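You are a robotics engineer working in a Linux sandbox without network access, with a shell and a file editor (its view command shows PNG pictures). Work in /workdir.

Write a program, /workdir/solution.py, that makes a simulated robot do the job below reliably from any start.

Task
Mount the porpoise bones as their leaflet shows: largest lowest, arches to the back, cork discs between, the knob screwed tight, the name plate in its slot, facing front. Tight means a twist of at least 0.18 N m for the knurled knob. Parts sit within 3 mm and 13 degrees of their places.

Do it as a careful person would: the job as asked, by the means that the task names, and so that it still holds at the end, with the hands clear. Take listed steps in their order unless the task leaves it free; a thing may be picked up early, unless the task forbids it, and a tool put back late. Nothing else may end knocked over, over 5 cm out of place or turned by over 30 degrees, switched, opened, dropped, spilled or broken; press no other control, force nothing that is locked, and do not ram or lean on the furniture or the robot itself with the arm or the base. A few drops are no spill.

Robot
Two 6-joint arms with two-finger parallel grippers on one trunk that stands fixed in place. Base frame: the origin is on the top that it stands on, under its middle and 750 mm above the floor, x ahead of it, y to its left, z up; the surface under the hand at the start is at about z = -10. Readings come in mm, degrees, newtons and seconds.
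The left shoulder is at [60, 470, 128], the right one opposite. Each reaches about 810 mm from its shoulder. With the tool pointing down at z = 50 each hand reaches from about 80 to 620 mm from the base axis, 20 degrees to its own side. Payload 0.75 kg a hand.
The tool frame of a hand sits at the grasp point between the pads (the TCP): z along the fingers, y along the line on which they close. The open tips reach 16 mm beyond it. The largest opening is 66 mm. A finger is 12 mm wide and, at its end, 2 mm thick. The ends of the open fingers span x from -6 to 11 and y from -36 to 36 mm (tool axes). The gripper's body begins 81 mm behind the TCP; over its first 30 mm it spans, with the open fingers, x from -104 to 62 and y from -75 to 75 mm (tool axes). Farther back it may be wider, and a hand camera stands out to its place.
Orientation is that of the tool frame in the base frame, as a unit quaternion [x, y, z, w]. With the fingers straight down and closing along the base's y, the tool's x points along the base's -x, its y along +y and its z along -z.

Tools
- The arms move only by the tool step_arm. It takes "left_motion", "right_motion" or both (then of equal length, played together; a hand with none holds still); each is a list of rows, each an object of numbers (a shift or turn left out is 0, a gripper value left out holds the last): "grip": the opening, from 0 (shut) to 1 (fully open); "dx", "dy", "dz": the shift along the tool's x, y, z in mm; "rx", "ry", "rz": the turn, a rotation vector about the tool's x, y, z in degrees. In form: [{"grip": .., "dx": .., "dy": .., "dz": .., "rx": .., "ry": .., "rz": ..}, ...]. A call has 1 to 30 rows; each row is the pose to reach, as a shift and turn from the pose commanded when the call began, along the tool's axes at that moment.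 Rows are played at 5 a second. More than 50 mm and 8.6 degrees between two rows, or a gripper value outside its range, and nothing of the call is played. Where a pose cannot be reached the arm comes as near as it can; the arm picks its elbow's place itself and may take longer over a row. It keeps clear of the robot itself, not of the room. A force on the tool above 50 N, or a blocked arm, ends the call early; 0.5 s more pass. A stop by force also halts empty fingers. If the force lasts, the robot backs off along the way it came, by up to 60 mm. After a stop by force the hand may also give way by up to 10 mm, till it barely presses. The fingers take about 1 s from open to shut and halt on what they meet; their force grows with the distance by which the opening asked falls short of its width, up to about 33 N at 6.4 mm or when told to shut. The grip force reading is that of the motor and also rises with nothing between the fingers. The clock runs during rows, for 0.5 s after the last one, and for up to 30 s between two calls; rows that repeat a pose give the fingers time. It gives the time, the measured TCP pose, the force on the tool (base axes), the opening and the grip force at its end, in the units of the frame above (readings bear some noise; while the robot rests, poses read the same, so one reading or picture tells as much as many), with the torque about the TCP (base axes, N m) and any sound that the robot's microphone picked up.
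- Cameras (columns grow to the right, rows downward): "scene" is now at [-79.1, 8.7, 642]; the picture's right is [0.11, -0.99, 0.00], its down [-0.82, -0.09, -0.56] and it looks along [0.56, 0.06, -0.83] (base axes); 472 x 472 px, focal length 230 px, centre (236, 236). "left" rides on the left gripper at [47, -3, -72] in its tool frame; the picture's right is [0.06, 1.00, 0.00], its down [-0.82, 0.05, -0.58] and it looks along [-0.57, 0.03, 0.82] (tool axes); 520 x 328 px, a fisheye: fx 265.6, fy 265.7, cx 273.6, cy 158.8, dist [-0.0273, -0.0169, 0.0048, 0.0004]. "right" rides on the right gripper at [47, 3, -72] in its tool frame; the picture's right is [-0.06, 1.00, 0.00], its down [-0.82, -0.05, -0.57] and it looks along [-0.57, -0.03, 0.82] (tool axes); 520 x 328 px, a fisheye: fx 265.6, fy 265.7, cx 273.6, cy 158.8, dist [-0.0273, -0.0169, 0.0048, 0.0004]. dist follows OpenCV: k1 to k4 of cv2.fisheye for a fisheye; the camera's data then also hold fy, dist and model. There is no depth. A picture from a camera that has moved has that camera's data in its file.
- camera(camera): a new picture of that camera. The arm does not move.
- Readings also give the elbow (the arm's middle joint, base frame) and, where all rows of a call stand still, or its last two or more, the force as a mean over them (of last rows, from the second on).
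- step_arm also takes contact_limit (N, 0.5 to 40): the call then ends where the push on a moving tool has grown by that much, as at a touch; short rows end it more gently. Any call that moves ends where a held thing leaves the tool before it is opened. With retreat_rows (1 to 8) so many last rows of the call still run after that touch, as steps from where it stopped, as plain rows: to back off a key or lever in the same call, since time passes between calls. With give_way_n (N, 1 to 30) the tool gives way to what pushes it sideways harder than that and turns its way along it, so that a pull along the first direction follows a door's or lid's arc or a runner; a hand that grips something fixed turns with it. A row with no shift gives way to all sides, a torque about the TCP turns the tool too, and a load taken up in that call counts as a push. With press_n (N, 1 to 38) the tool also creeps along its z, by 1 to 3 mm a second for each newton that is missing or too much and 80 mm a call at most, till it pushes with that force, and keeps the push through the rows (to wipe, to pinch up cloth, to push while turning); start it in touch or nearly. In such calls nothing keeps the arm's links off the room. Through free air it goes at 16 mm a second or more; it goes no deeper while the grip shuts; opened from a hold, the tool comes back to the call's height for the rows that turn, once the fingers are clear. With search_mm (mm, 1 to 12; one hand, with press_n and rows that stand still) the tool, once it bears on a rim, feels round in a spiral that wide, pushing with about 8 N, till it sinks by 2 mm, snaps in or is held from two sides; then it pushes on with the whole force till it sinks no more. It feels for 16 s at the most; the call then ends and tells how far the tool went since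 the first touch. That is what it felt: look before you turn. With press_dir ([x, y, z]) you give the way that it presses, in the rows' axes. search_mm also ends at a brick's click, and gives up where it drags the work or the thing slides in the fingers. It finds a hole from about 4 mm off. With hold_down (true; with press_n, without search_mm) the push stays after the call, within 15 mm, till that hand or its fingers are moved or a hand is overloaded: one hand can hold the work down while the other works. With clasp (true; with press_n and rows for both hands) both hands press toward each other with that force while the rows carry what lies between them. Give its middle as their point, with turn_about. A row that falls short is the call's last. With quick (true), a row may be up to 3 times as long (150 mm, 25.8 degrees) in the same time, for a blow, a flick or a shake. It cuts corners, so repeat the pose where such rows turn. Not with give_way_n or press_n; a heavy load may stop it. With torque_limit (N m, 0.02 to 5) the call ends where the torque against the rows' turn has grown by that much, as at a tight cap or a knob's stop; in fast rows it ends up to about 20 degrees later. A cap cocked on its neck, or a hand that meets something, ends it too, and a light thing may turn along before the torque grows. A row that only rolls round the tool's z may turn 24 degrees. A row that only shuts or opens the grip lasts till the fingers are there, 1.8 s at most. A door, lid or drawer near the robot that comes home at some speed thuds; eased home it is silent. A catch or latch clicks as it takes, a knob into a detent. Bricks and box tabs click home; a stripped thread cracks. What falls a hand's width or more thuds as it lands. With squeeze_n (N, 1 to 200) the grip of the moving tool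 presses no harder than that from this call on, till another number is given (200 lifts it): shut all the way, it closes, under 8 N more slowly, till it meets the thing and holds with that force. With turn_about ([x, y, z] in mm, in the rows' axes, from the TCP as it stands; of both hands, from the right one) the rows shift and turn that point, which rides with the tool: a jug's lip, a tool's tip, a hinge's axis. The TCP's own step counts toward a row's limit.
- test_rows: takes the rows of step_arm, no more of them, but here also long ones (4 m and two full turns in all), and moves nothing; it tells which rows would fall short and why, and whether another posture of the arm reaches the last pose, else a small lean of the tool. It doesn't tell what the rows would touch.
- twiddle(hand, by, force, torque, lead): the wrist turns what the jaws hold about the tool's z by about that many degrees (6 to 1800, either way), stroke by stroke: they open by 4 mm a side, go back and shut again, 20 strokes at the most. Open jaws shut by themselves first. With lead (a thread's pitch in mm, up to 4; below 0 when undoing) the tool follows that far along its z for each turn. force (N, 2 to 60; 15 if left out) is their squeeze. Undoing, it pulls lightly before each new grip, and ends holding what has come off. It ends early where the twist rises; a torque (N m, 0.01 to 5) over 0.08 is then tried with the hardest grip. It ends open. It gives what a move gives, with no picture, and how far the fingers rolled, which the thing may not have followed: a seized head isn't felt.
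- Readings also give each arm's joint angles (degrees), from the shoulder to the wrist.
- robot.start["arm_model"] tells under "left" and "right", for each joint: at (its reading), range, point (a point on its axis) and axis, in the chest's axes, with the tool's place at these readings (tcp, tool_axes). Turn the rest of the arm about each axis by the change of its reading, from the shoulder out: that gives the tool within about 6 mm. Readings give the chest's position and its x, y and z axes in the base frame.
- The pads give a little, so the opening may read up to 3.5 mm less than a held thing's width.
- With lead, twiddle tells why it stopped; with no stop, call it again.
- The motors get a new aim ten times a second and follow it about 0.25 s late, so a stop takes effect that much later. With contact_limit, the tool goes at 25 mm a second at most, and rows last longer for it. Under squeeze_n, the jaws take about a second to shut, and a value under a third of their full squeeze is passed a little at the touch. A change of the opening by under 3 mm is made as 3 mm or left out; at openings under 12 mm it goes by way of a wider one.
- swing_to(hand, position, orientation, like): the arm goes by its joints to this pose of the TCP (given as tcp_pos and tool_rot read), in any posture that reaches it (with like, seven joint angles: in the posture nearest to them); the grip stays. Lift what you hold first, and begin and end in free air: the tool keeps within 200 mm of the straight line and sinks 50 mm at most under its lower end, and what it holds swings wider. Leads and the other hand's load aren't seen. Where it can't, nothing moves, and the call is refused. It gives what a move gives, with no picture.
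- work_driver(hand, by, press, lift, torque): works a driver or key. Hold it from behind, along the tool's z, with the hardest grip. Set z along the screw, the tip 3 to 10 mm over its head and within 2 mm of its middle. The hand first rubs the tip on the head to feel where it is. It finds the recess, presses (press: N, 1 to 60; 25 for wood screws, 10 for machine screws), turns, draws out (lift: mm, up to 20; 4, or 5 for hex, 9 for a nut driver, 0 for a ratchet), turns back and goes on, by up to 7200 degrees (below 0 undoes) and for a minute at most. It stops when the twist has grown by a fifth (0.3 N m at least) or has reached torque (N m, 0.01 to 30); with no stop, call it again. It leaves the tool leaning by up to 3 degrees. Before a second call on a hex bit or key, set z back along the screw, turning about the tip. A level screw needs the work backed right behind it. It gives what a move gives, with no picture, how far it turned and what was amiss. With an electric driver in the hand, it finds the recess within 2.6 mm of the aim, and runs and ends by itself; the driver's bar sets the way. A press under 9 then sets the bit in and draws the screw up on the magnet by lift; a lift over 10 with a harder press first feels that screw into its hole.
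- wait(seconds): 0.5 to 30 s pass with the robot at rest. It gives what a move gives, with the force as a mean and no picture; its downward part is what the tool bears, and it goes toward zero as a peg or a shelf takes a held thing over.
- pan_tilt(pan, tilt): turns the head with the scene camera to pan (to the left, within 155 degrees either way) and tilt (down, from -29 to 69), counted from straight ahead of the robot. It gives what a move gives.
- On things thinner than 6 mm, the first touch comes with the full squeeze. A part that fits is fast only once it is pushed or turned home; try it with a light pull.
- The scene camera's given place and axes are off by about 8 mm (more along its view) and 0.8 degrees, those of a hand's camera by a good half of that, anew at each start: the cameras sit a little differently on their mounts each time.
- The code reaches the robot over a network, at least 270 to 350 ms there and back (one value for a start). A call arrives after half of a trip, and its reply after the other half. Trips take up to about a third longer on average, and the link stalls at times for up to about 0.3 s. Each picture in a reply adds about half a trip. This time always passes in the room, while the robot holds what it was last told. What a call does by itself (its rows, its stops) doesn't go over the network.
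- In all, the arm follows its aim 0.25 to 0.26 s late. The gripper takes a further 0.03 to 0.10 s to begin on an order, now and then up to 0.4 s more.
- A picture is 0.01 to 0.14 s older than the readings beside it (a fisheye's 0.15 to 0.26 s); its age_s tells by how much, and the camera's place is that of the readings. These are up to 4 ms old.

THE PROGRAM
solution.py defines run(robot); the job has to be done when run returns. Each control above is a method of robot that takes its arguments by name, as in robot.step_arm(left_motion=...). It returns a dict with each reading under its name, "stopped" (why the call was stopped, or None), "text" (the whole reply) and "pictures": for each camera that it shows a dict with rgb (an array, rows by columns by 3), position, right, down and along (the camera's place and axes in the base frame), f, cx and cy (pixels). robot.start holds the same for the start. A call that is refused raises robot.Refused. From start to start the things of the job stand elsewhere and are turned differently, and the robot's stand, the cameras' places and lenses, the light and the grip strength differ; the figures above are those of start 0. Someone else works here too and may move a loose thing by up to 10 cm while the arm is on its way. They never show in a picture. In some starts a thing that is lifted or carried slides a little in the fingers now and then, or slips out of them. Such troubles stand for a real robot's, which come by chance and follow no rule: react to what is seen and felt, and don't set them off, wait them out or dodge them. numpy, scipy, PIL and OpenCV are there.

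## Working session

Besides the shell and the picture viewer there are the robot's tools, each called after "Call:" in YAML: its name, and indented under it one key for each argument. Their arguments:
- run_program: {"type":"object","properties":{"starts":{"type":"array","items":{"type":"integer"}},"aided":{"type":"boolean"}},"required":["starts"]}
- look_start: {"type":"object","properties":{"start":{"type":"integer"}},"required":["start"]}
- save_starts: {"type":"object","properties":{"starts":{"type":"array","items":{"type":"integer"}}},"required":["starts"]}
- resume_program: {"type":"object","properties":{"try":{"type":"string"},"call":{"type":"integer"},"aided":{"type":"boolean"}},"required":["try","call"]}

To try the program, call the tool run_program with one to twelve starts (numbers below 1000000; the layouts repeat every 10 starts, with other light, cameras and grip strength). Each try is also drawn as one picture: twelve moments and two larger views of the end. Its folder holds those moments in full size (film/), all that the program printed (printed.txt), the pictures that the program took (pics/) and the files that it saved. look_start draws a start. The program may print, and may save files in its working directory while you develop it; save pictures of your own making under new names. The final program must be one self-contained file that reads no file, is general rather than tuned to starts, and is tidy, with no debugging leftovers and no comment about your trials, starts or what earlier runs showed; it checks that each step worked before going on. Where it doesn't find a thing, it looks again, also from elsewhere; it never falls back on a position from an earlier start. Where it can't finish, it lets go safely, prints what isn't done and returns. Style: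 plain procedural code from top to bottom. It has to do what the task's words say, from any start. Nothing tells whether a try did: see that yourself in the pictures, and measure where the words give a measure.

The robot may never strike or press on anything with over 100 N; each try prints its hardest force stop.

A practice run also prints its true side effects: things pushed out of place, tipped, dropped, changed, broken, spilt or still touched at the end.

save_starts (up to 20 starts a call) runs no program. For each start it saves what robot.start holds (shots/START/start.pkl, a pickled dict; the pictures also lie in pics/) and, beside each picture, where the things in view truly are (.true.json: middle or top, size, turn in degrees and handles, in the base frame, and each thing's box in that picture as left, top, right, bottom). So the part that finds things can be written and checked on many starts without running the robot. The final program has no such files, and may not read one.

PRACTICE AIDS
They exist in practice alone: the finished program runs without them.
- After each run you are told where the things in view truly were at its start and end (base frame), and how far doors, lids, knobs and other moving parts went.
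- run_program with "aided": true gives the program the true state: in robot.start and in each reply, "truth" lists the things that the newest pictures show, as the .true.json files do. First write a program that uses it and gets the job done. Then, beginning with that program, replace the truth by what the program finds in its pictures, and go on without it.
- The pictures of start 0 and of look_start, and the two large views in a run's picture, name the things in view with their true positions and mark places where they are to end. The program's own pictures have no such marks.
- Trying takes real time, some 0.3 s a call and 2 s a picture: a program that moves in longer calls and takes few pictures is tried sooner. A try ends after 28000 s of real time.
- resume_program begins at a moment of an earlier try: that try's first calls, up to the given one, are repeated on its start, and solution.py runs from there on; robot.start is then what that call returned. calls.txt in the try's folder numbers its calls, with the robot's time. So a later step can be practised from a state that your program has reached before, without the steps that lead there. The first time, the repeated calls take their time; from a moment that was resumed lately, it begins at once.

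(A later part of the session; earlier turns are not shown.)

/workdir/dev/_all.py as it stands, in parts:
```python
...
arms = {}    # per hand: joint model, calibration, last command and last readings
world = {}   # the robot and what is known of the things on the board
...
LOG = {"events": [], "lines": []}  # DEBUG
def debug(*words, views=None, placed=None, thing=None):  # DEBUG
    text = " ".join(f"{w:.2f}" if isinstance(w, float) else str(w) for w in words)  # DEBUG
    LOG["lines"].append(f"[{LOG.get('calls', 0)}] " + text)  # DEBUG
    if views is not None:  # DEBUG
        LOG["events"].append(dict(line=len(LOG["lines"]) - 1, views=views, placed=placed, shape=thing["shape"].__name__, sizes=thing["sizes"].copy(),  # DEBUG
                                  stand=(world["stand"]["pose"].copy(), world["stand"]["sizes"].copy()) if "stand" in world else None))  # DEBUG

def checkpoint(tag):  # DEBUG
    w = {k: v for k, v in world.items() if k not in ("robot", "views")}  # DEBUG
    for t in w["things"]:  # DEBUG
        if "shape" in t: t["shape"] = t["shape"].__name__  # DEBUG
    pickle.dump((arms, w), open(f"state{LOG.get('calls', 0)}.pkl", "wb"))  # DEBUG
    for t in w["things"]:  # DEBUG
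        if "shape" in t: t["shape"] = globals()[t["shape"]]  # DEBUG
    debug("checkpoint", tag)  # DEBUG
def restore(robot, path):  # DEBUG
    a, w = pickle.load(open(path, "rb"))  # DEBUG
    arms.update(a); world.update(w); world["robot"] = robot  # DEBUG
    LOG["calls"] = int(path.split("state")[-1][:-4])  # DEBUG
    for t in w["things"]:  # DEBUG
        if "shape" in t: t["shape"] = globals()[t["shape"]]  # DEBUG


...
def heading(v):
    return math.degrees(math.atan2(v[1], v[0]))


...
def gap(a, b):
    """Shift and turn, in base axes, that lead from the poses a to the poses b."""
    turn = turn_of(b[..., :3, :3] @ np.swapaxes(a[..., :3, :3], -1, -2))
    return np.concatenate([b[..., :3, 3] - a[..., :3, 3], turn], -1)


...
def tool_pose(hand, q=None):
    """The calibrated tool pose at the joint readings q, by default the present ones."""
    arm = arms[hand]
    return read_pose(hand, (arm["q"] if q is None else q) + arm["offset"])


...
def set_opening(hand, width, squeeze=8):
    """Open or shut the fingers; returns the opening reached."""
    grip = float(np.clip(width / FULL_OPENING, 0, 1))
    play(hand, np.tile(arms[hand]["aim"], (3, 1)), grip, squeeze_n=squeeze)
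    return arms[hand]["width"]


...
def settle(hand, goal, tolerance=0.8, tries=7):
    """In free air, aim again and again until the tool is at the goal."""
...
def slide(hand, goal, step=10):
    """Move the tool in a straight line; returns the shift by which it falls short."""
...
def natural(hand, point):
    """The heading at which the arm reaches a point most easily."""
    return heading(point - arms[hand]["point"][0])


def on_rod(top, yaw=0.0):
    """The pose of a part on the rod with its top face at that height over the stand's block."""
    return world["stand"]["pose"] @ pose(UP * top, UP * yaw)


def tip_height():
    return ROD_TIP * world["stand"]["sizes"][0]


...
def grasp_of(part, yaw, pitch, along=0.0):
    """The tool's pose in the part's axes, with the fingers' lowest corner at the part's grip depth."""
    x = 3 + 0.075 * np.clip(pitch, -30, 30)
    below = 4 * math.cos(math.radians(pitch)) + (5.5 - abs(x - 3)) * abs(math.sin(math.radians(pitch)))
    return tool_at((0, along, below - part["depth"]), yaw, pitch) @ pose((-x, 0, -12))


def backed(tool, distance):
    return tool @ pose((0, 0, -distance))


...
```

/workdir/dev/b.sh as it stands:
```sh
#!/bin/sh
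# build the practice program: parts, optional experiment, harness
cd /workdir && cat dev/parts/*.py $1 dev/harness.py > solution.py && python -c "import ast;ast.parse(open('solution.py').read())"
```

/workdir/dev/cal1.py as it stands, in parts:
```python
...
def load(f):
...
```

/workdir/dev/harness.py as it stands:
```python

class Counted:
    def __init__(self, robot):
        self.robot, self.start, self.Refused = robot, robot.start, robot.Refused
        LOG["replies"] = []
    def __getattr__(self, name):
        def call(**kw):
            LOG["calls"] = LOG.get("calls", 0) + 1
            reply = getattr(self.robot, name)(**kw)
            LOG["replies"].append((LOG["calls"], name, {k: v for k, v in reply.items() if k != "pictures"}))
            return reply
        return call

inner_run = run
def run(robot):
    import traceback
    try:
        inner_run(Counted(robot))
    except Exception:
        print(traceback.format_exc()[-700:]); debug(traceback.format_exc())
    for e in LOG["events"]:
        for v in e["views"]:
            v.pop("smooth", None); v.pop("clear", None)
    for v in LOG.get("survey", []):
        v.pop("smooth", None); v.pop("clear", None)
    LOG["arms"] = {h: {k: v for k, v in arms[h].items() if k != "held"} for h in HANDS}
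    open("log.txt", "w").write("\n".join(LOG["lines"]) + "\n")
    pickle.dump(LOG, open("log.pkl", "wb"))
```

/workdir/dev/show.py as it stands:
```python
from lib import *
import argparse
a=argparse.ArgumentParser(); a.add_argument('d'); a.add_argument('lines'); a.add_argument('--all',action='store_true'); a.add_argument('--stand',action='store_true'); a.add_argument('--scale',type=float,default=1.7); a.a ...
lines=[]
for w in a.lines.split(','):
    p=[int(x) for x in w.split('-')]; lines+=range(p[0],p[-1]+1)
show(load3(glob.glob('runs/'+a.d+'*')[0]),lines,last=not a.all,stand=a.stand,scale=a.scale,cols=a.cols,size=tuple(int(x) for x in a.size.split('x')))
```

```bash
cd /workdir && python dev/show.py 015 1,2,5,7,9,11,13,14,16,21,22,28,40,46,51,52 --stand --scale 2.2 && python - <<'E'
import pickle
L=pickle.load(open('/workdir/runs/015_start10/log.pkl','rb'))
last=None
for n,name,r in L['replies']:
    for t in r.get('truth',[]):
        if 'knob' in t['name']: print(n,t['centre'],t['yaw'],t['tilt'],t['size'],t['foot_top_z'], {k:v for k,v in t.items() if k not in('name','centre','yaw','tilt','size','foot_top_z','box')})
    extra=[l for l in r.get('text','').split('\n') if not l.startswith(('t:','left','right_','chest','head','right joints'))]
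    if extra and name!='camera': print(n,extra)
E
```

```text
480 [194.0, -165.0, 6.0] -33.0 0 [24.0, 24.0, 20.0] [-4.0, 16.0] {}
481 [194.0, -165.0, 6.0] -33.0 0 [24.0, 24.0, 20.0] [-4.0, 16.0] {}
482 [194.0, -165.0, 6.0] -33.0 0 [24.0, 24.0, 20.0] [-4.0, 16.0] {}
483 [194.0, -165.0, 6.0] -33.0 0 [24.0, 24.0, 20.0] [-4.0, 16.0] {}
484 [194.0, -165.0, 6.0] -33.0 0 [24.0, 24.0, 20.0] [-4.0, 16.0] {}
485 [194.0, -165.0, 6.0] -33.0 0 [24.0, 24.0, 20.0] [-4.0, 16.0] {}
486 [194.0, -165.0, 6.0] -33.0 0 [24.0, 24.0, 20.0] [-4.0, 16.0] {}
487 [194.0, -165.0, 6.0] -33.0 0 [24.0, 24.0, 20.0] [-4.0, 16.0] {}
488 [194.0, -165.0, 6.0] -33.0 0 [24.0, 24.0, 20.0] [-4.0, 16.0] {}
489 [194.0, -165.0, 6.0] -33.0 0 [24.0, 24.0, 20.0] [-4.0, 16.0] {}
490 [194.0, -165.0, 6.0] -33.0 0 [24.0, 24.0, 20.0] [-4.0, 16.0] {}
491 [194.0, -165.0, 6.0] -33.0 0 [24.0, 24.0, 20.0] [-4.0, 16.0] {}
492 [193.0, -164.0, 6.0] -33.0 0 [24.0, 24.0, 20.0] [-4.0, 16.0] {}
493 [193.0, -164.0, 6.0] -33.0 0 [24.0, 24.0, 20.0] [-4.0, 16.0] {}
494 [193.0, -165.0, 40.0] -33.0 0 [24.0, 24.0, 20.0] [29.0, 50.0] {}
495 [193.0, -165.0, 40.0] -33.0 0 [24.0, 24.0, 20.0] [29.0, 50.0] {}
496 [327.0, 33.0, 223.0] -3.0 4 [24.0, 24.0, 20.0] [212.0, 234.0] {}
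497 [327.0, 33.0, 223.0] -3.0 4 [24.0, 24.0, 20.0] [212.0, 234.0] {}
498 [327.0, 32.0, 206.0] -3.0 4 [24.0, 24.0, 20.0] [195.0, 217.0] {}
499 [327.0, 32.0, 206.0] -3.0 4 [24.0, 24.0, 20.0] [195.0, 217.0] {}
500 [326.0, 31.0, 207.0] -3.0 4 [24.0, 24.0, 20.0] [196.0, 218.0] {}
501 [326.0, 31.0, 207.0] -2.0 4 [24.0, 24.0, 20.0] [196.0, 218.0] {}
502 [326.0, 33.0, 204.0] -2.0 3 [24.0, 24.0, 20.0] [193.0, 215.0] {}
503 [326.0, 33.0, 204.0] -2.0 3 [24.0, 24.0, 20.0] [193.0, 215.0] {}
504 [326.0, 32.0, 203.0] -3.0 4 [24.0, 24.0, 20.0] [192.0, 214.0] {}
505 [326.0, 32.0, 203.0] -3.0 4 [24.0, 24.0, 20.0] [192.0, 214.0] {}
506 [326.0, 32.0, 201.0] -3.0 5 [24.0, 24.0, 20.0] [190.0, 212.0] {}
507 [326.0, 32.0, 201.0] -3.0 5 [24.0, 24.0, 20.0] [190.0, 212.0] {}
508 [326.0, 31.0, 196.0] -5.0 0 [24.0, 24.0, 20.0] [186.0, 207.0] {}
509 [326.0, 31.0, 196.0] -5.0 0 [24.0, 24.0, 20.0] [186.0, 207.0] {}
510 [326.0, 31.0, 196.0] -5.0 0 [24.0, 24.0, 20.0] [186.0, 207.0] {}
511 [326.0, 31.0, 196.0] -5.0 0 [24.0, 24.0, 20.0] [186.0, 207.0] {}
512 [326.0, 31.0, 196.0] -5.0 0 [24.0, 24.0, 20.0] [186.0, 207.0] {}
513 [326.0, 31.0, 196.0] -5.0 0 [24.0, 24.0, 20.0] [186.0, 207.0] {}
514 [326.0, 31.0, 196.0] -30.0 0 [24.0, 24.0, 20.0] [186.0, 207.0] {}
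515 [326.0, 31.0, 196.0] -55.0 0 [24.0, 24.0, 20.0] [186.0, 206.0] {}
516 [326.0, 31.0, 196.0] -80.0 0 [24.0, 24.0, 20.0] [186.0, 206.0] {}
517 [326.0, 31.0, 196.0] -80.0 0 [24.0, 24.0, 20.0] [186.0, 206.0] {}
518 [326.0, 31.0, 196.0] -81.0 0 [24.0, 24.0, 20.0] [186.0, 206.0] {}
519 [326.0, 31.0, 196.0] -81.0 0 [24.0, 24.0, 20.0] [186.0, 206.0] {}
520 [326.0, 31.0, 196.0] -81.0 0 [24.0, 24.0, 20.0] [186.0, 206.0] {}
521 [326.0, 31.0, 196.0] -81.0 0 [24.0, 24.0, 20.0] [186.0, 206.0] {}
522 [326.0, 31.0, 196.0] -81.0 0 [24.0, 24.0, 20.0] [186.0, 206.0] {}
523 [326.0, 31.0, 196.0] -81.0 0 [24.0, 24.0, 20.0] [186.0, 206.0] {}
524 [326.0, 31.0, 196.0] -81.0 0 [24.0, 24.0, 20.0] [186.0, 206.0] {}
525 [326.0, 31.0, 196.0] -81.0 0 [24.0, 24.0, 20.0] [186.0, 206.0] {}
526 [326.0, 31.0, 196.0] -82.0 0 [24.0, 24.0, 20.0] [186.0, 206.0] {}
527 [326.0, 31.0, 196.0] -107.0 0 [24.0, 24.0, 20.0] [186.0, 206.0] {}
528 [326.0, 31.0, 196.0] -131.0 0 [24.0, 24.0, 20.0] [186.0, 206.0] {}
529 [326.0, 31.0, 196.0] -156.0 0 [24.0, 24.0, 20.0] [186.0, 206.0] {}
530 [326.0, 31.0, 196.0] -156.0 0 [24.0, 24.0, 20.0] [186.0, 206.0] {}
531 [326.0, 31.0, 196.0] -156.0 0 [24.0, 24.0, 20.0] [186.0, 206.0] {}
532 [326.0, 31.0, 196.0] -156.0 0 [24.0, 24.0, 20.0] [186.0, 206.0] {}
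533 [326.0, 31.0, 196.0] -156.0 0 [24.0, 24.0, 20.0] [186.0, 206.0] {}
534 [326.0, 31.0, 196.0] -156.0 0 [24.0, 24.0, 20.0] [186.0, 206.0] {}
535 [326.0, 31.0, 196.0] -156.0 0 [24.0, 24.0, 20.0] [186.0, 206.0] {}
536 [326.0, 31.0, 196.0] -156.0 0 [24.0, 24.0, 20.0] [186.0, 206.0] {}
537 [326.0, 31.0, 196.0] -157.0 0 [24.0, 24.0, 20.0] [186.0, 206.0] {}
538 [326.0, 31.0, 196.0] 179.0 0 [24.0, 24.0, 20.0] [186.0, 206.0] {}
539 [326.0, 31.0, 196.0] 153.0 0 [24.0, 24.0, 20.0] [186.0, 206.0] {}
540 [326.0, 31.0, 196.0] 128.0 0 [24.0, 24.0, 20.0] [186.0, 206.0] {}
541 [326.0, 31.0, 196.0] 128.0 0 [24.0, 24.0, 20.0] [186.0, 206.0] {}
542 [326.0, 31.0, 196.0] 127.0 0 [24.0, 24.0, 20.0] [186.0, 206.0] {}
543 [326.0, 31.0, 196.0] 127.0 0 [24.0, 24.0, 20.0] [186.0, 206.0] {}
544 [326.0, 31.0, 196.0] 127.0 0 [24.0, 24.0, 20.0] [186.0, 206.0] {}
545 [326.0, 31.0, 196.0] 127.0 0 [24.0, 24.0, 20.0] [186.0, 206.0] {}
546 [326.0, 31.0, 196.0] 127.0 0 [24.0, 24.0, 20.0] [186.0, 206.0] {}
547 [326.0, 31.0, 196.0] 127.0 0 [24.0, 24.0, 20.0] [186.0, 206.0] {}
548 [326.0, 31.0, 196.0] 102.0 0 [24.0, 24.0, 20.0] [186.0, 206.0] {}
549 [326.0, 31.0, 196.0] 77.0 0 [24.0, 24.0, 20.0] [186.0, 206.0] {}
550 [326.0, 31.0, 196.0] 52.0 0 [24.0, 24.0, 20.0] [186.0, 206.0] {}
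551 [326.0, 31.0, 196.0] 52.0 0 [24.0, 24.0, 20.0] [186.0, 206.0] {}
552 [326.0, 31.0, 196.0] 52.0 0 [24.0, 24.0, 20.0] [186.0, 206.0] {}
553 [326.0, 31.0, 196.0] 52.0 0 [24.0, 24.0, 20.0] [186.0, 206.0] {}
554 [326.0, 31.0, 196.0] 52.0 0 [24.0, 24.0, 20.0] [186.0, 206.0] {}
555 [326.0, 31.0, 196.0] 52.0 0 [24.0, 24.0, 20.0] [186.0, 206.0] {}
556 [326.0, 31.0, 196.0] 52.0 0 [24.0, 24.0, 20.0] [186.0, 206.0] {}
557 [326.0, 31.0, 196.0] 27.0 0 [24.0, 24.0, 20.0] [186.0, 206.0] {}
558 [326.0, 31.0, 196.0] 2.0 0 [24.0, 24.0, 20.0] [185.0, 206.0] {}
559 [326.0, 31.0, 196.0] -23.0 0 [24.0, 24.0, 20.0] [185.0, 206.0] {}
560 [326.0, 31.0, 196.0] -23.0 0 [24.0, 24.0, 20.0] [185.0, 206.0] {}
561 [326.0, 31.0, 196.0] -23.0 0 [24.0, 24.0, 20.0] [185.0, 206.0] {}
562 [326.0, 31.0, 196.0] -23.0 0 [24.0, 24.0, 20.0] [185.0, 206.0] {}
563 [326.0, 31.0, 196.0] -23.0 0 [24.0, 24.0, 20.0] [185.0, 206.0] {}
564 [326.0, 31.0, 196.0] -23.0 0 [24.0, 24.0, 20.0] [185.0, 206.0] {}
565 [326.0, 31.0, 196.0] -23.0 0 [24.0, 24.0, 20.0] [185.0, 206.0] {}
566 [326.0, 31.0, 196.0] -23.0 0 [24.0, 24.0, 20.0] [185.0, 206.0] {}
567 [326.0, 31.0, 196.0] -23.0 0 [24.0, 24.0, 20.0] [185.0, 206.0] {}
568 [326.0, 31.0, 196.0] -23.0 0 [24.0, 24.0, 20.0] [185.0, 206.0] {}
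569 [326.0, 31.0, 196.0] -28.0 0 [24.0, 24.0, 20.0] [185.0, 206.0] {}
570 [326.0, 31.0, 196.0] -53.0 0 [24.0, 24.0, 20.0] [185.0, 206.0] {}
571 [326.0, 31.0, 196.0] -78.0 0 [24.0, 24.0, 20.0] [185.0, 206.0] {}
572 [326.0, 31.0, 195.0] -104.0 0 [24.0, 24.0, 20.0] [185.0, 206.0] {}
573 [326.0, 31.0, 195.0] -104.0 0 [24.0, 24.0, 20.0] [185.0, 206.0] {}
574 [326.0, 31.0, 195.0] -104.0 0 [24.0, 24.0, 20.0] [185.0, 206.0] {}
575 [326.0, 31.0, 195.0] -104.0 0 [24.0, 24.0, 20.0] [185.0, 206.0] {}
576 [326.0, 31.0, 195.0] -104.0 0 [24.0, 24.0, 20.0] [185.0, 206.0] {}
577 [326.0, 31.0, 195.0] -104.0 0 [24.0, 24.0, 20.0] [185.0, 206.0] {}
578 [326.0, 31.0, 195.0] -104.0 0 [24.0, 24.0, 20.0] [185.0, 206.0] {}
579 [326.0, 31.0, 195.0] -104.0 0 [24.0, 24.0, 20.0] [185.0, 206.0] {}
580 [326.0, 31.0, 195.0] -104.0 0 [24.0, 24.0, 20.0] [185.0, 206.0] {}
581 [326.0, 31.0, 195.0] -104.0 0 [24.0, 24.0, 20.0] [185.0, 206.0] {}
582 [326.0, 31.0, 195.0] -104.0 0 [24.0, 24.0, 20.0] [185.0, 206.0] {}
583 [326.0, 31.0, 195.0] -104.0 0 [24.0, 24.0, 20.0] [185.0, 206.0] {}
584 [326.0, 31.0, 195.0] -104.0 0 [24.0, 24.0, 20.0] [185.0, 206.0] {}
585 [326.0, 31.0, 195.0] -104.0 0 [24.0, 24.0, 20.0] [185.0, 206.0] {}
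586 [326.0, 31.0, 195.0] -104.0 0 [24.0, 24.0, 20.0] [185.0, 206.0] {}
587 [326.0, 31.0, 195.0] -104.0 0 [24.0, 24.0, 20.0] [185.0, 206.0] {}
588 [326.0, 31.0, 195.0] -104.0 0 [24.0, 24.0, 20.0] [185.0, 206.0] {}
```

View /workdir/v/m1.png

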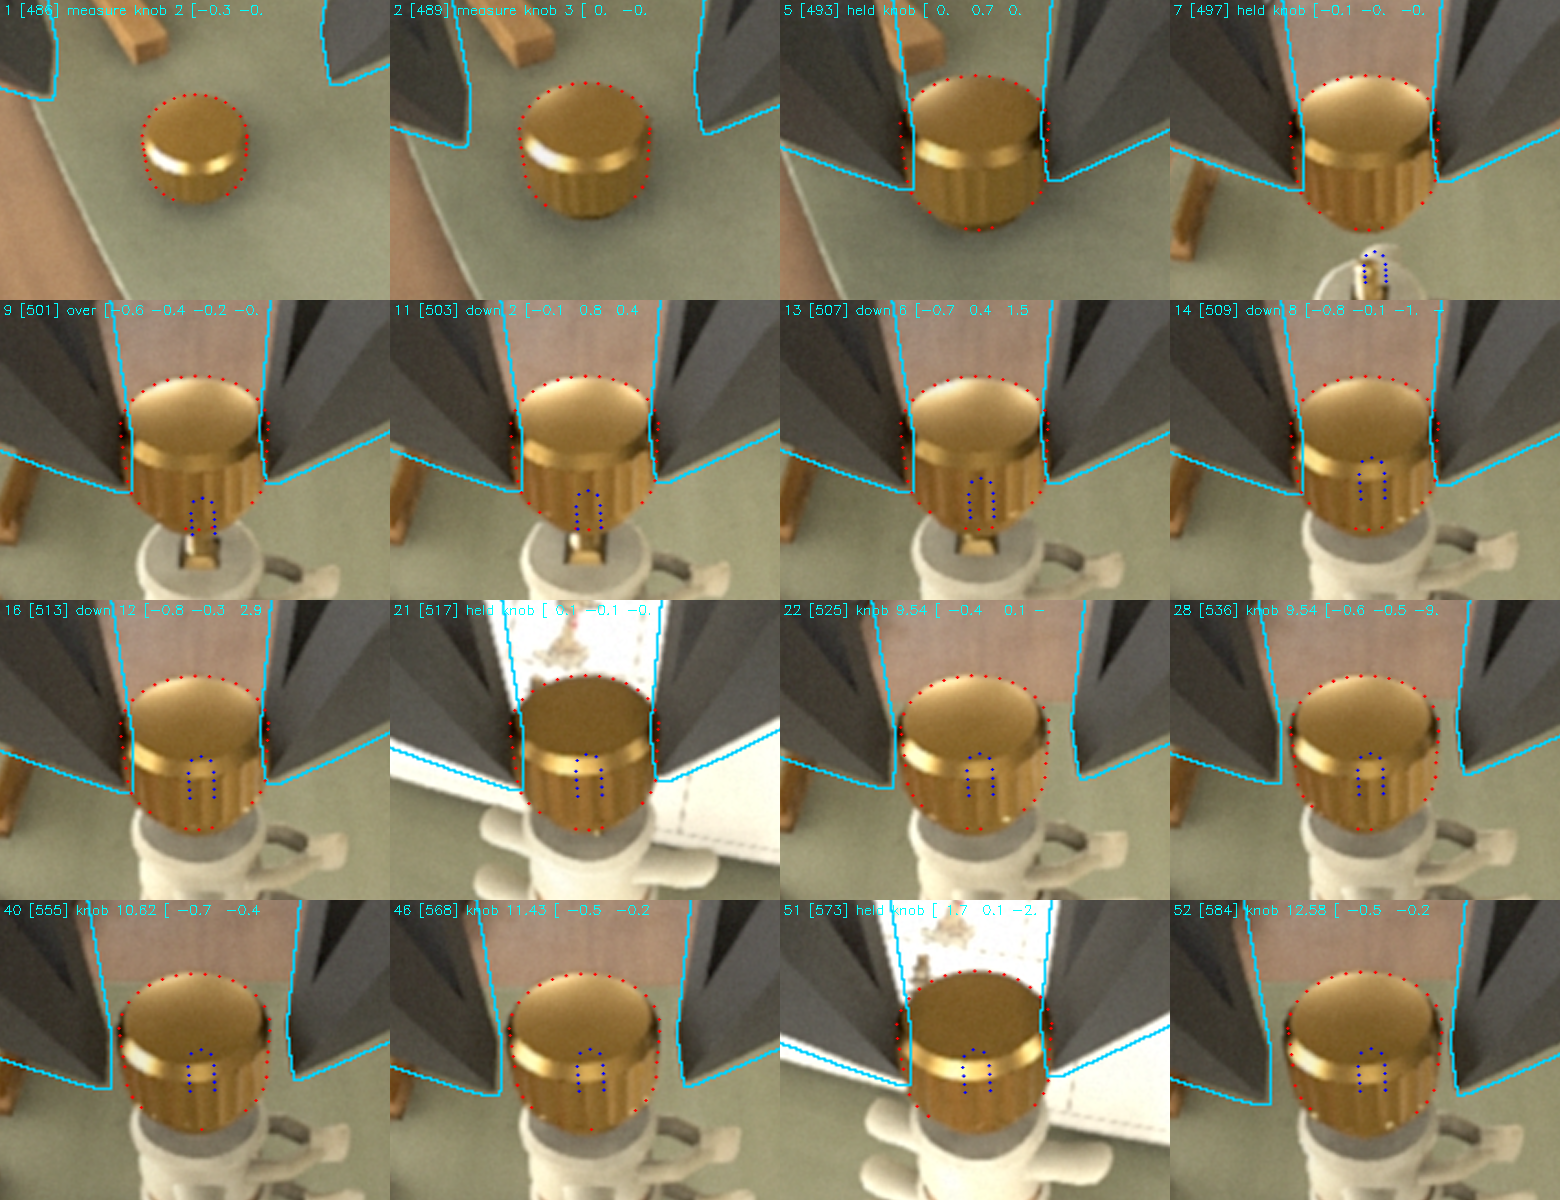

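```bash
cd /workdir && cat > dev/x4.py <<'E'
def run(robot):
    restore(robot, "/workdir/runs/015_start10/state584.pkl")
    knob = [t for t in world["things"] if t["name"] == "knob"][0]
    hand, pitch = "right", 20
    s = knob["sizes"][0]
    easy = natural(hand, on_rod(0)[:3, 3]) - heading(on_rod(0)[:3, 0])
    top = tip_height() + knob["height"] - 11
    tool_for = lambda top, more=0: on_rod(top) @ grasp_of(knob, easy + more, pitch)
    def tr(r):
        return [(t["name"][:4], t["yaw"], t["foot_top_z"][0]) for t in r.get("truth", []) if "knob" in t["name"] or "stand" in t["name"] or t["name"].startswith("smallest")]
    for stroke in range(26):
        slide(hand, tool_for(top, 45), 30)
        settle(hand, tool_for(top, 45), 1.0)
        checkpoint("stroke")
        set_opening(hand, 0, 10)
        slide(hand, tool_for(top - 0.5, -45), 25)
        r = LOG["replies"][-1][2]
        debug(" turn", gap(tool_for(top, -45), tool_pose(hand)), r["right_torque"], tr(r), [l for l in r["text"].split("\n") if "sound" in l or "hear" in l])
        set_opening(hand, knob["width"] + 8)
        top -= 0.18
        if r["right_torque"][2] > 0.16: break
    arms[hand]["held"] = None
    slide(hand, backed(tool_pose(hand), 40))
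    robot.camera(camera="scene")
E
dev/b.sh dev/x4.py
```

```text
(no output)
```

Call:
resume_program:
  try: "015_start10"
  call: 584
  aided: true

```text
start 10: the program ran to its end; ended at 1417 s after 150 calls; force stops 0; side effects: tail knob is still touched; picture: runs/016_start10/film.png
truly, at the start (base frame, mm): largest vertebra middle [414.0, -162.0, 8.0], turned -84.0 degrees; cork disc middle [191.0, 98.0, 7.0], turned -88.0 degrees; second largest vertebra middle [395.0, 231.0, 8.0], turned -94.0 degrees; cork disc middle [193.0, 50.0, 7.0], turned -88.0 degrees; third largest vertebra middle [261.0, 284.0, 7.0], turned -144.0 degrees; cork disc middle [195.0, 2.0, 7.0], turned -88.0 degrees; third smallest vertebra middle [293.0, -224.0, 7.0], turned -123.0 degrees; cork disc middle [197.0, -47.0, 7.0], turned -88.0 degrees; second smallest vertebra middle [302.0, -75.0, 6.0], turned -81.0 degrees; cork disc middle [199.0, -95.0, 7.0], turned -88.0 degrees; smallest vertebra middle [325.0, 137.0, 6.0], turned -93.0 degrees; name plate middle [182.0, 205.0, 9.0], turned -88.0 degrees; knurled knob middle [193.0, -164.0, 6.0], turned -33.0 degrees; bone display stand middle [320.0, 31.0, 95.0], turned -88.0 degrees; tail bone project board middle [407.0, 35.0, -3.0], turned -88.0 degrees; tail bone leaflet middle [558.0, 41.0, 122.0], turned -88.0 degrees
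truly, at the end (base frame, mm): largest vertebra middle [359.0, 5.0, 40.0], turned -104.0 degrees; cork disc middle [337.0, 9.0, 160.0], turned -135.0 degrees; second largest vertebra middle [357.0, 6.0, 68.0], turned -104.0 degrees; third largest vertebra middle [354.0, 6.0, 96.0], turned -104.0 degrees; third smallest vertebra middle [351.0, 7.0, 122.0], turned -103.0 degrees; second smallest vertebra middle [348.0, 7.0, 148.0], turned -105.0 degrees; smallest vertebra middle [345.0, 7.0, 172.0], turned -104.0 degrees; name plate middle [182.0, 203.0, 9.0], turned -88.0 degrees; knurled knob middle [337.0, 10.0, 192.0], turned 27.0 degrees; bone display stand middle [332.0, 12.0, 96.0], turned -104.0 degrees; tail bone project board middle [407.0, 33.0, -3.0], turned -88.0 degrees; tail bone leaflet middle [555.0, 40.0, 122.0], turned -88.0 degrees
ne 1085, in run
    slide(hand, tool_for(top - 0.5, -45), 25)
    ~~~~~^^^^^^^^^^^^^^^^^^^^^^^^^^^^^^^^^^^^
  File "solution.py", line 403, in slide
    follow(hand, corners, step)
    ~~~~~~^^^^^^^^^^^^^^^^^^^^^
  File "solution.py", line 376, in follow
    play(hand, path[1:] + droop + arm["trim"] + friction * np.clip(way / 0.06, -1, 1))
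    ~~~~^^^^^^^^^^^^^^^^^^^^^^^^^^^^^^^^^^^^^^^^^^^^^^^^^^^^^^^^^^^^^^^^^^^^^^^^^^^^^^
  File "solution.py", line 345, in play
    raise Trouble(f"the {hand} arm stopped: {reply['stopped'] or 'out of reach'}")
<run_path>.Trouble: the right arm stopped: stopped in row 15 (right hand): the held thing left the tool; the commanded pose is now the measured one
```

```bash
cd /workdir && cat runs/016*/log.txt | sed 's/  */ /g' | cut -c1-170 | grep -v checkp; ls runs/016*/ | tail -4
```

```text
[592] turn [-0.1 -0.7 -0.1 -0.2 0.1 0.1] [-0.01, 0.05, 0.1] [('smal', -87.0, 162.0), ('knur', 161.0, 185.0), ('bone', -88.0, -4.0)] []
[598] turn [ 3.7 -0.7 -1.6 -0. -0.3 0. ] [0.05, 0.0, 0.03] [('smal', -88.0, 162.0), ('knur', 61.0, 185.0), ('bone', -88.0, -4.0)] []
[605] turn [ 0.6 -1.6 -0.1 -0.2 0. 0.2] [0.07, 0.04, 0.08] [('smal', -88.0, 162.0), ('knur', -29.0, 185.0), ('bone', -89.0, -4.0)] []
[611] turn [ 4.1 -1.5 -0.7 -0. -0.3 -0.1] [-0.11, 0.07, 0.03] [('smal', -88.0, 162.0), ('knur', -118.0, 184.0), ('bone', -89.0, -4.0)] []
[617] turn [ 5.1 -2.2 -0.8 -0.4 -0.1 -0.1] [-0.03, -0.03, 0.04] [('smal', -89.0, 162.0), ('knur', 152.0, 184.0), ('bone', -90.0, -4.0)] []
[622] turn [ 5.3 -2.3 -0.6 -0. -0.3 0. ] [-0.04, -0.06, 0.03] [('smal', -89.0, 162.0), ('knur', 62.0, 184.0), ('bone', -90.0, -4.0)] []
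[627] turn [ 6. -2.4 -0.9 -0.1 -0.3 -0.1] [-0.03, -0.07, 0.06] [('smal', -90.0, 162.0), ('knur', -28.0, 184.0), ('bone', -90.0, -4.0)] []
[632] turn [ 6.6 -3. -0.7 -0. -0.6 -0.4] [0.01, -0.1, 0.02] [('smal', -90.0, 162.0), ('knur', -119.0, 184.0), ('bone', -90.0, -4.0)] []
[639] turn [ 5.4 -3.3 -0.4 -0.5 -0.3 -0.2] [-0.02, -0.05, 0.03] [('smal', -90.0, 162.0), ('knur', 151.0, 183.0), ('bone', -91.0, -4.0)] []
[646] turn [ 7.4 -3.5 -1.1 -0.1 -0.4 -0.1] [-0.02, -0.07, 0.04] [('smal', -91.0, 162.0), ('knur', 62.0, 183.0), ('bone', -91.0, -4.0)] []
[652] turn [11.6 -6.8 -0.3 -0.4 -0.7 -0.7] [0.03, -0.07, 0.03] [('smal', -94.0, 162.0), ('knur', -29.0, 183.0), ('bone', -94.0, -4.0)] []
[658] turn [13.7 -7.3 -1.1 -0.3 -0.3 -1.1] [-0.01, -0.03, 0.08] [('smal', -95.0, 163.0), ('knur', -108.0, 183.0), ('bone', -95.0, -4.0)] []
[663] turn [14.6 -7.6 0.6 -0.3 -0.5 -0.8] [0.02, -0.06, 0.06] [('smal', -97.0, 163.0), ('knur', 170.0, 184.0), ('bone', -97.0, -4.0)] []
[668] turn [17. -8.2 0.2 -0.5 -0.6 -1.1] [-0.06, -0.07, 0.1] [('smal', -97.0, 163.0), ('knur', 77.0, 183.0), ('bone', -97.0, -4.0)] []
[673] turn [15.7 -7.7 0.7 -0.4 -0.9 -1.1] [-0.09, -0.05, 0.05] [('smal', -97.0, 163.0), ('knur', -23.0, 183.0), ('bone', -97.0, -4.0)] []
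[678] turn [15.3 -8.3 1.5 -0.3 -0.9 -1.2] [-0.03, -0.04, 0.07] [('smal', -98.0, 164.0), ('knur', -125.0, 183.0), ('bone', -98.0, -4.0)] []
[684] turn [ 19.7 -11.3 3. -0.4 -0.9 -1.4] [0.03, -0.02, 0.11] [('smal', -100.0, 163.0), ('knur', 132.0, 183.0), ('bone', -100.0, -4.0)] []
[693] turn [ 0.9 -0.1 0.4 0.2 -0.3 0.2] [0.03, -0.02, 0.06] [('smal', -100.0, 162.0), ('knur', -171.0, 182.0), ('bone', -100.0, -4.0)] []
[699] turn [ 1.1 1.4 -0.1 0.4 -0.1 0. ] [-0.03, 0.02, 0.05] [('smal', -100.0, 162.0), ('knur', -160.0, 182.0), ('bone', -100.0, -4.0)] []
[705] turn [ 0.9 0.9 0.4 0.1 -0.2 0.3] [-0.02, 0.01, 0.06] [('smal', -101.0, 162.0), ('knur', -138.0, 182.0), ('bone', -100.0, -4.0)] []
[711] turn [ 1.1 0.6 -0.3 0.4 -0.2 0.5] [0.01, 0.05, 0.07] [('smal', -101.0, 162.0), ('knur', -140.0, 182.0), ('bone', -100.0, -4.0)] []
[717] turn [ 1.4 0.6 -0. -0.1 -0.1 0.3] [0.02, 0.02, 0.08] [('smal', -101.0, 162.0), ('knur', -139.0, 182.0), ('bone', -100.0, -4.0)] []
[722] turn [ 1.1 -0.3 0.7 0.2 -0.3 0.1] [0.05, 0.01, 0.05] [('smal', -101.0, 162.0), ('knur', -143.0, 182.0), ('bone', -100.0, -4.0)] []
[727] turn [17.6 -8.4 3.7 0.3 -1. -1.4] [-0.03, -0.01, 0.08] [('smal', -100.0, 165.0), ('knur', 79.0, 184.0), ('bone', -99.0, -4.0)] []
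[734] Traceback (most recent call last):
 File "solution.py", line 1111, in run
 inner_run(Counted(robot))
 ~~~~~~~~~^^^^^^^^^^^^^^^^
 File "solution.py", line 1085, in run
 slide(hand, tool_for(top - 0.5, -45), 25)
 ~~~~~^^^^^^^^^^^^^^^^^^^^^^^^^^^^^^^^^^^^
 File "solution.py", line 403, in slide
 follow(hand, corners, step)
 ~~~~~~^^^^^^^^^^^^^^^^^^^^^
 File "solution.py", line 376, in follow
 play(hand, path[1:] + droop + arm["trim"] + friction * np.clip(way / 0.06, -1, 1))
 ~~~~^^^^^^^^^^^^^^^^^^^^^^^^^^^^^^^^^^^^^^^^^^^^^^^^^^^^^^^^^^^^^^^^^^^^^^^^^^^^^^
 File "solution.py", line 345, in play
 raise Trouble(f"the {hand} arm stopped: {reply['stopped'] or 'out of reach'}")
<run_path>.Trouble: the right arm stopped: stopped in row 15 (right hand): the held thing left the tool; the commanded pose is now the measured one

state714.pkl
state719.pkl
state724.pkl
state731.pkl
```

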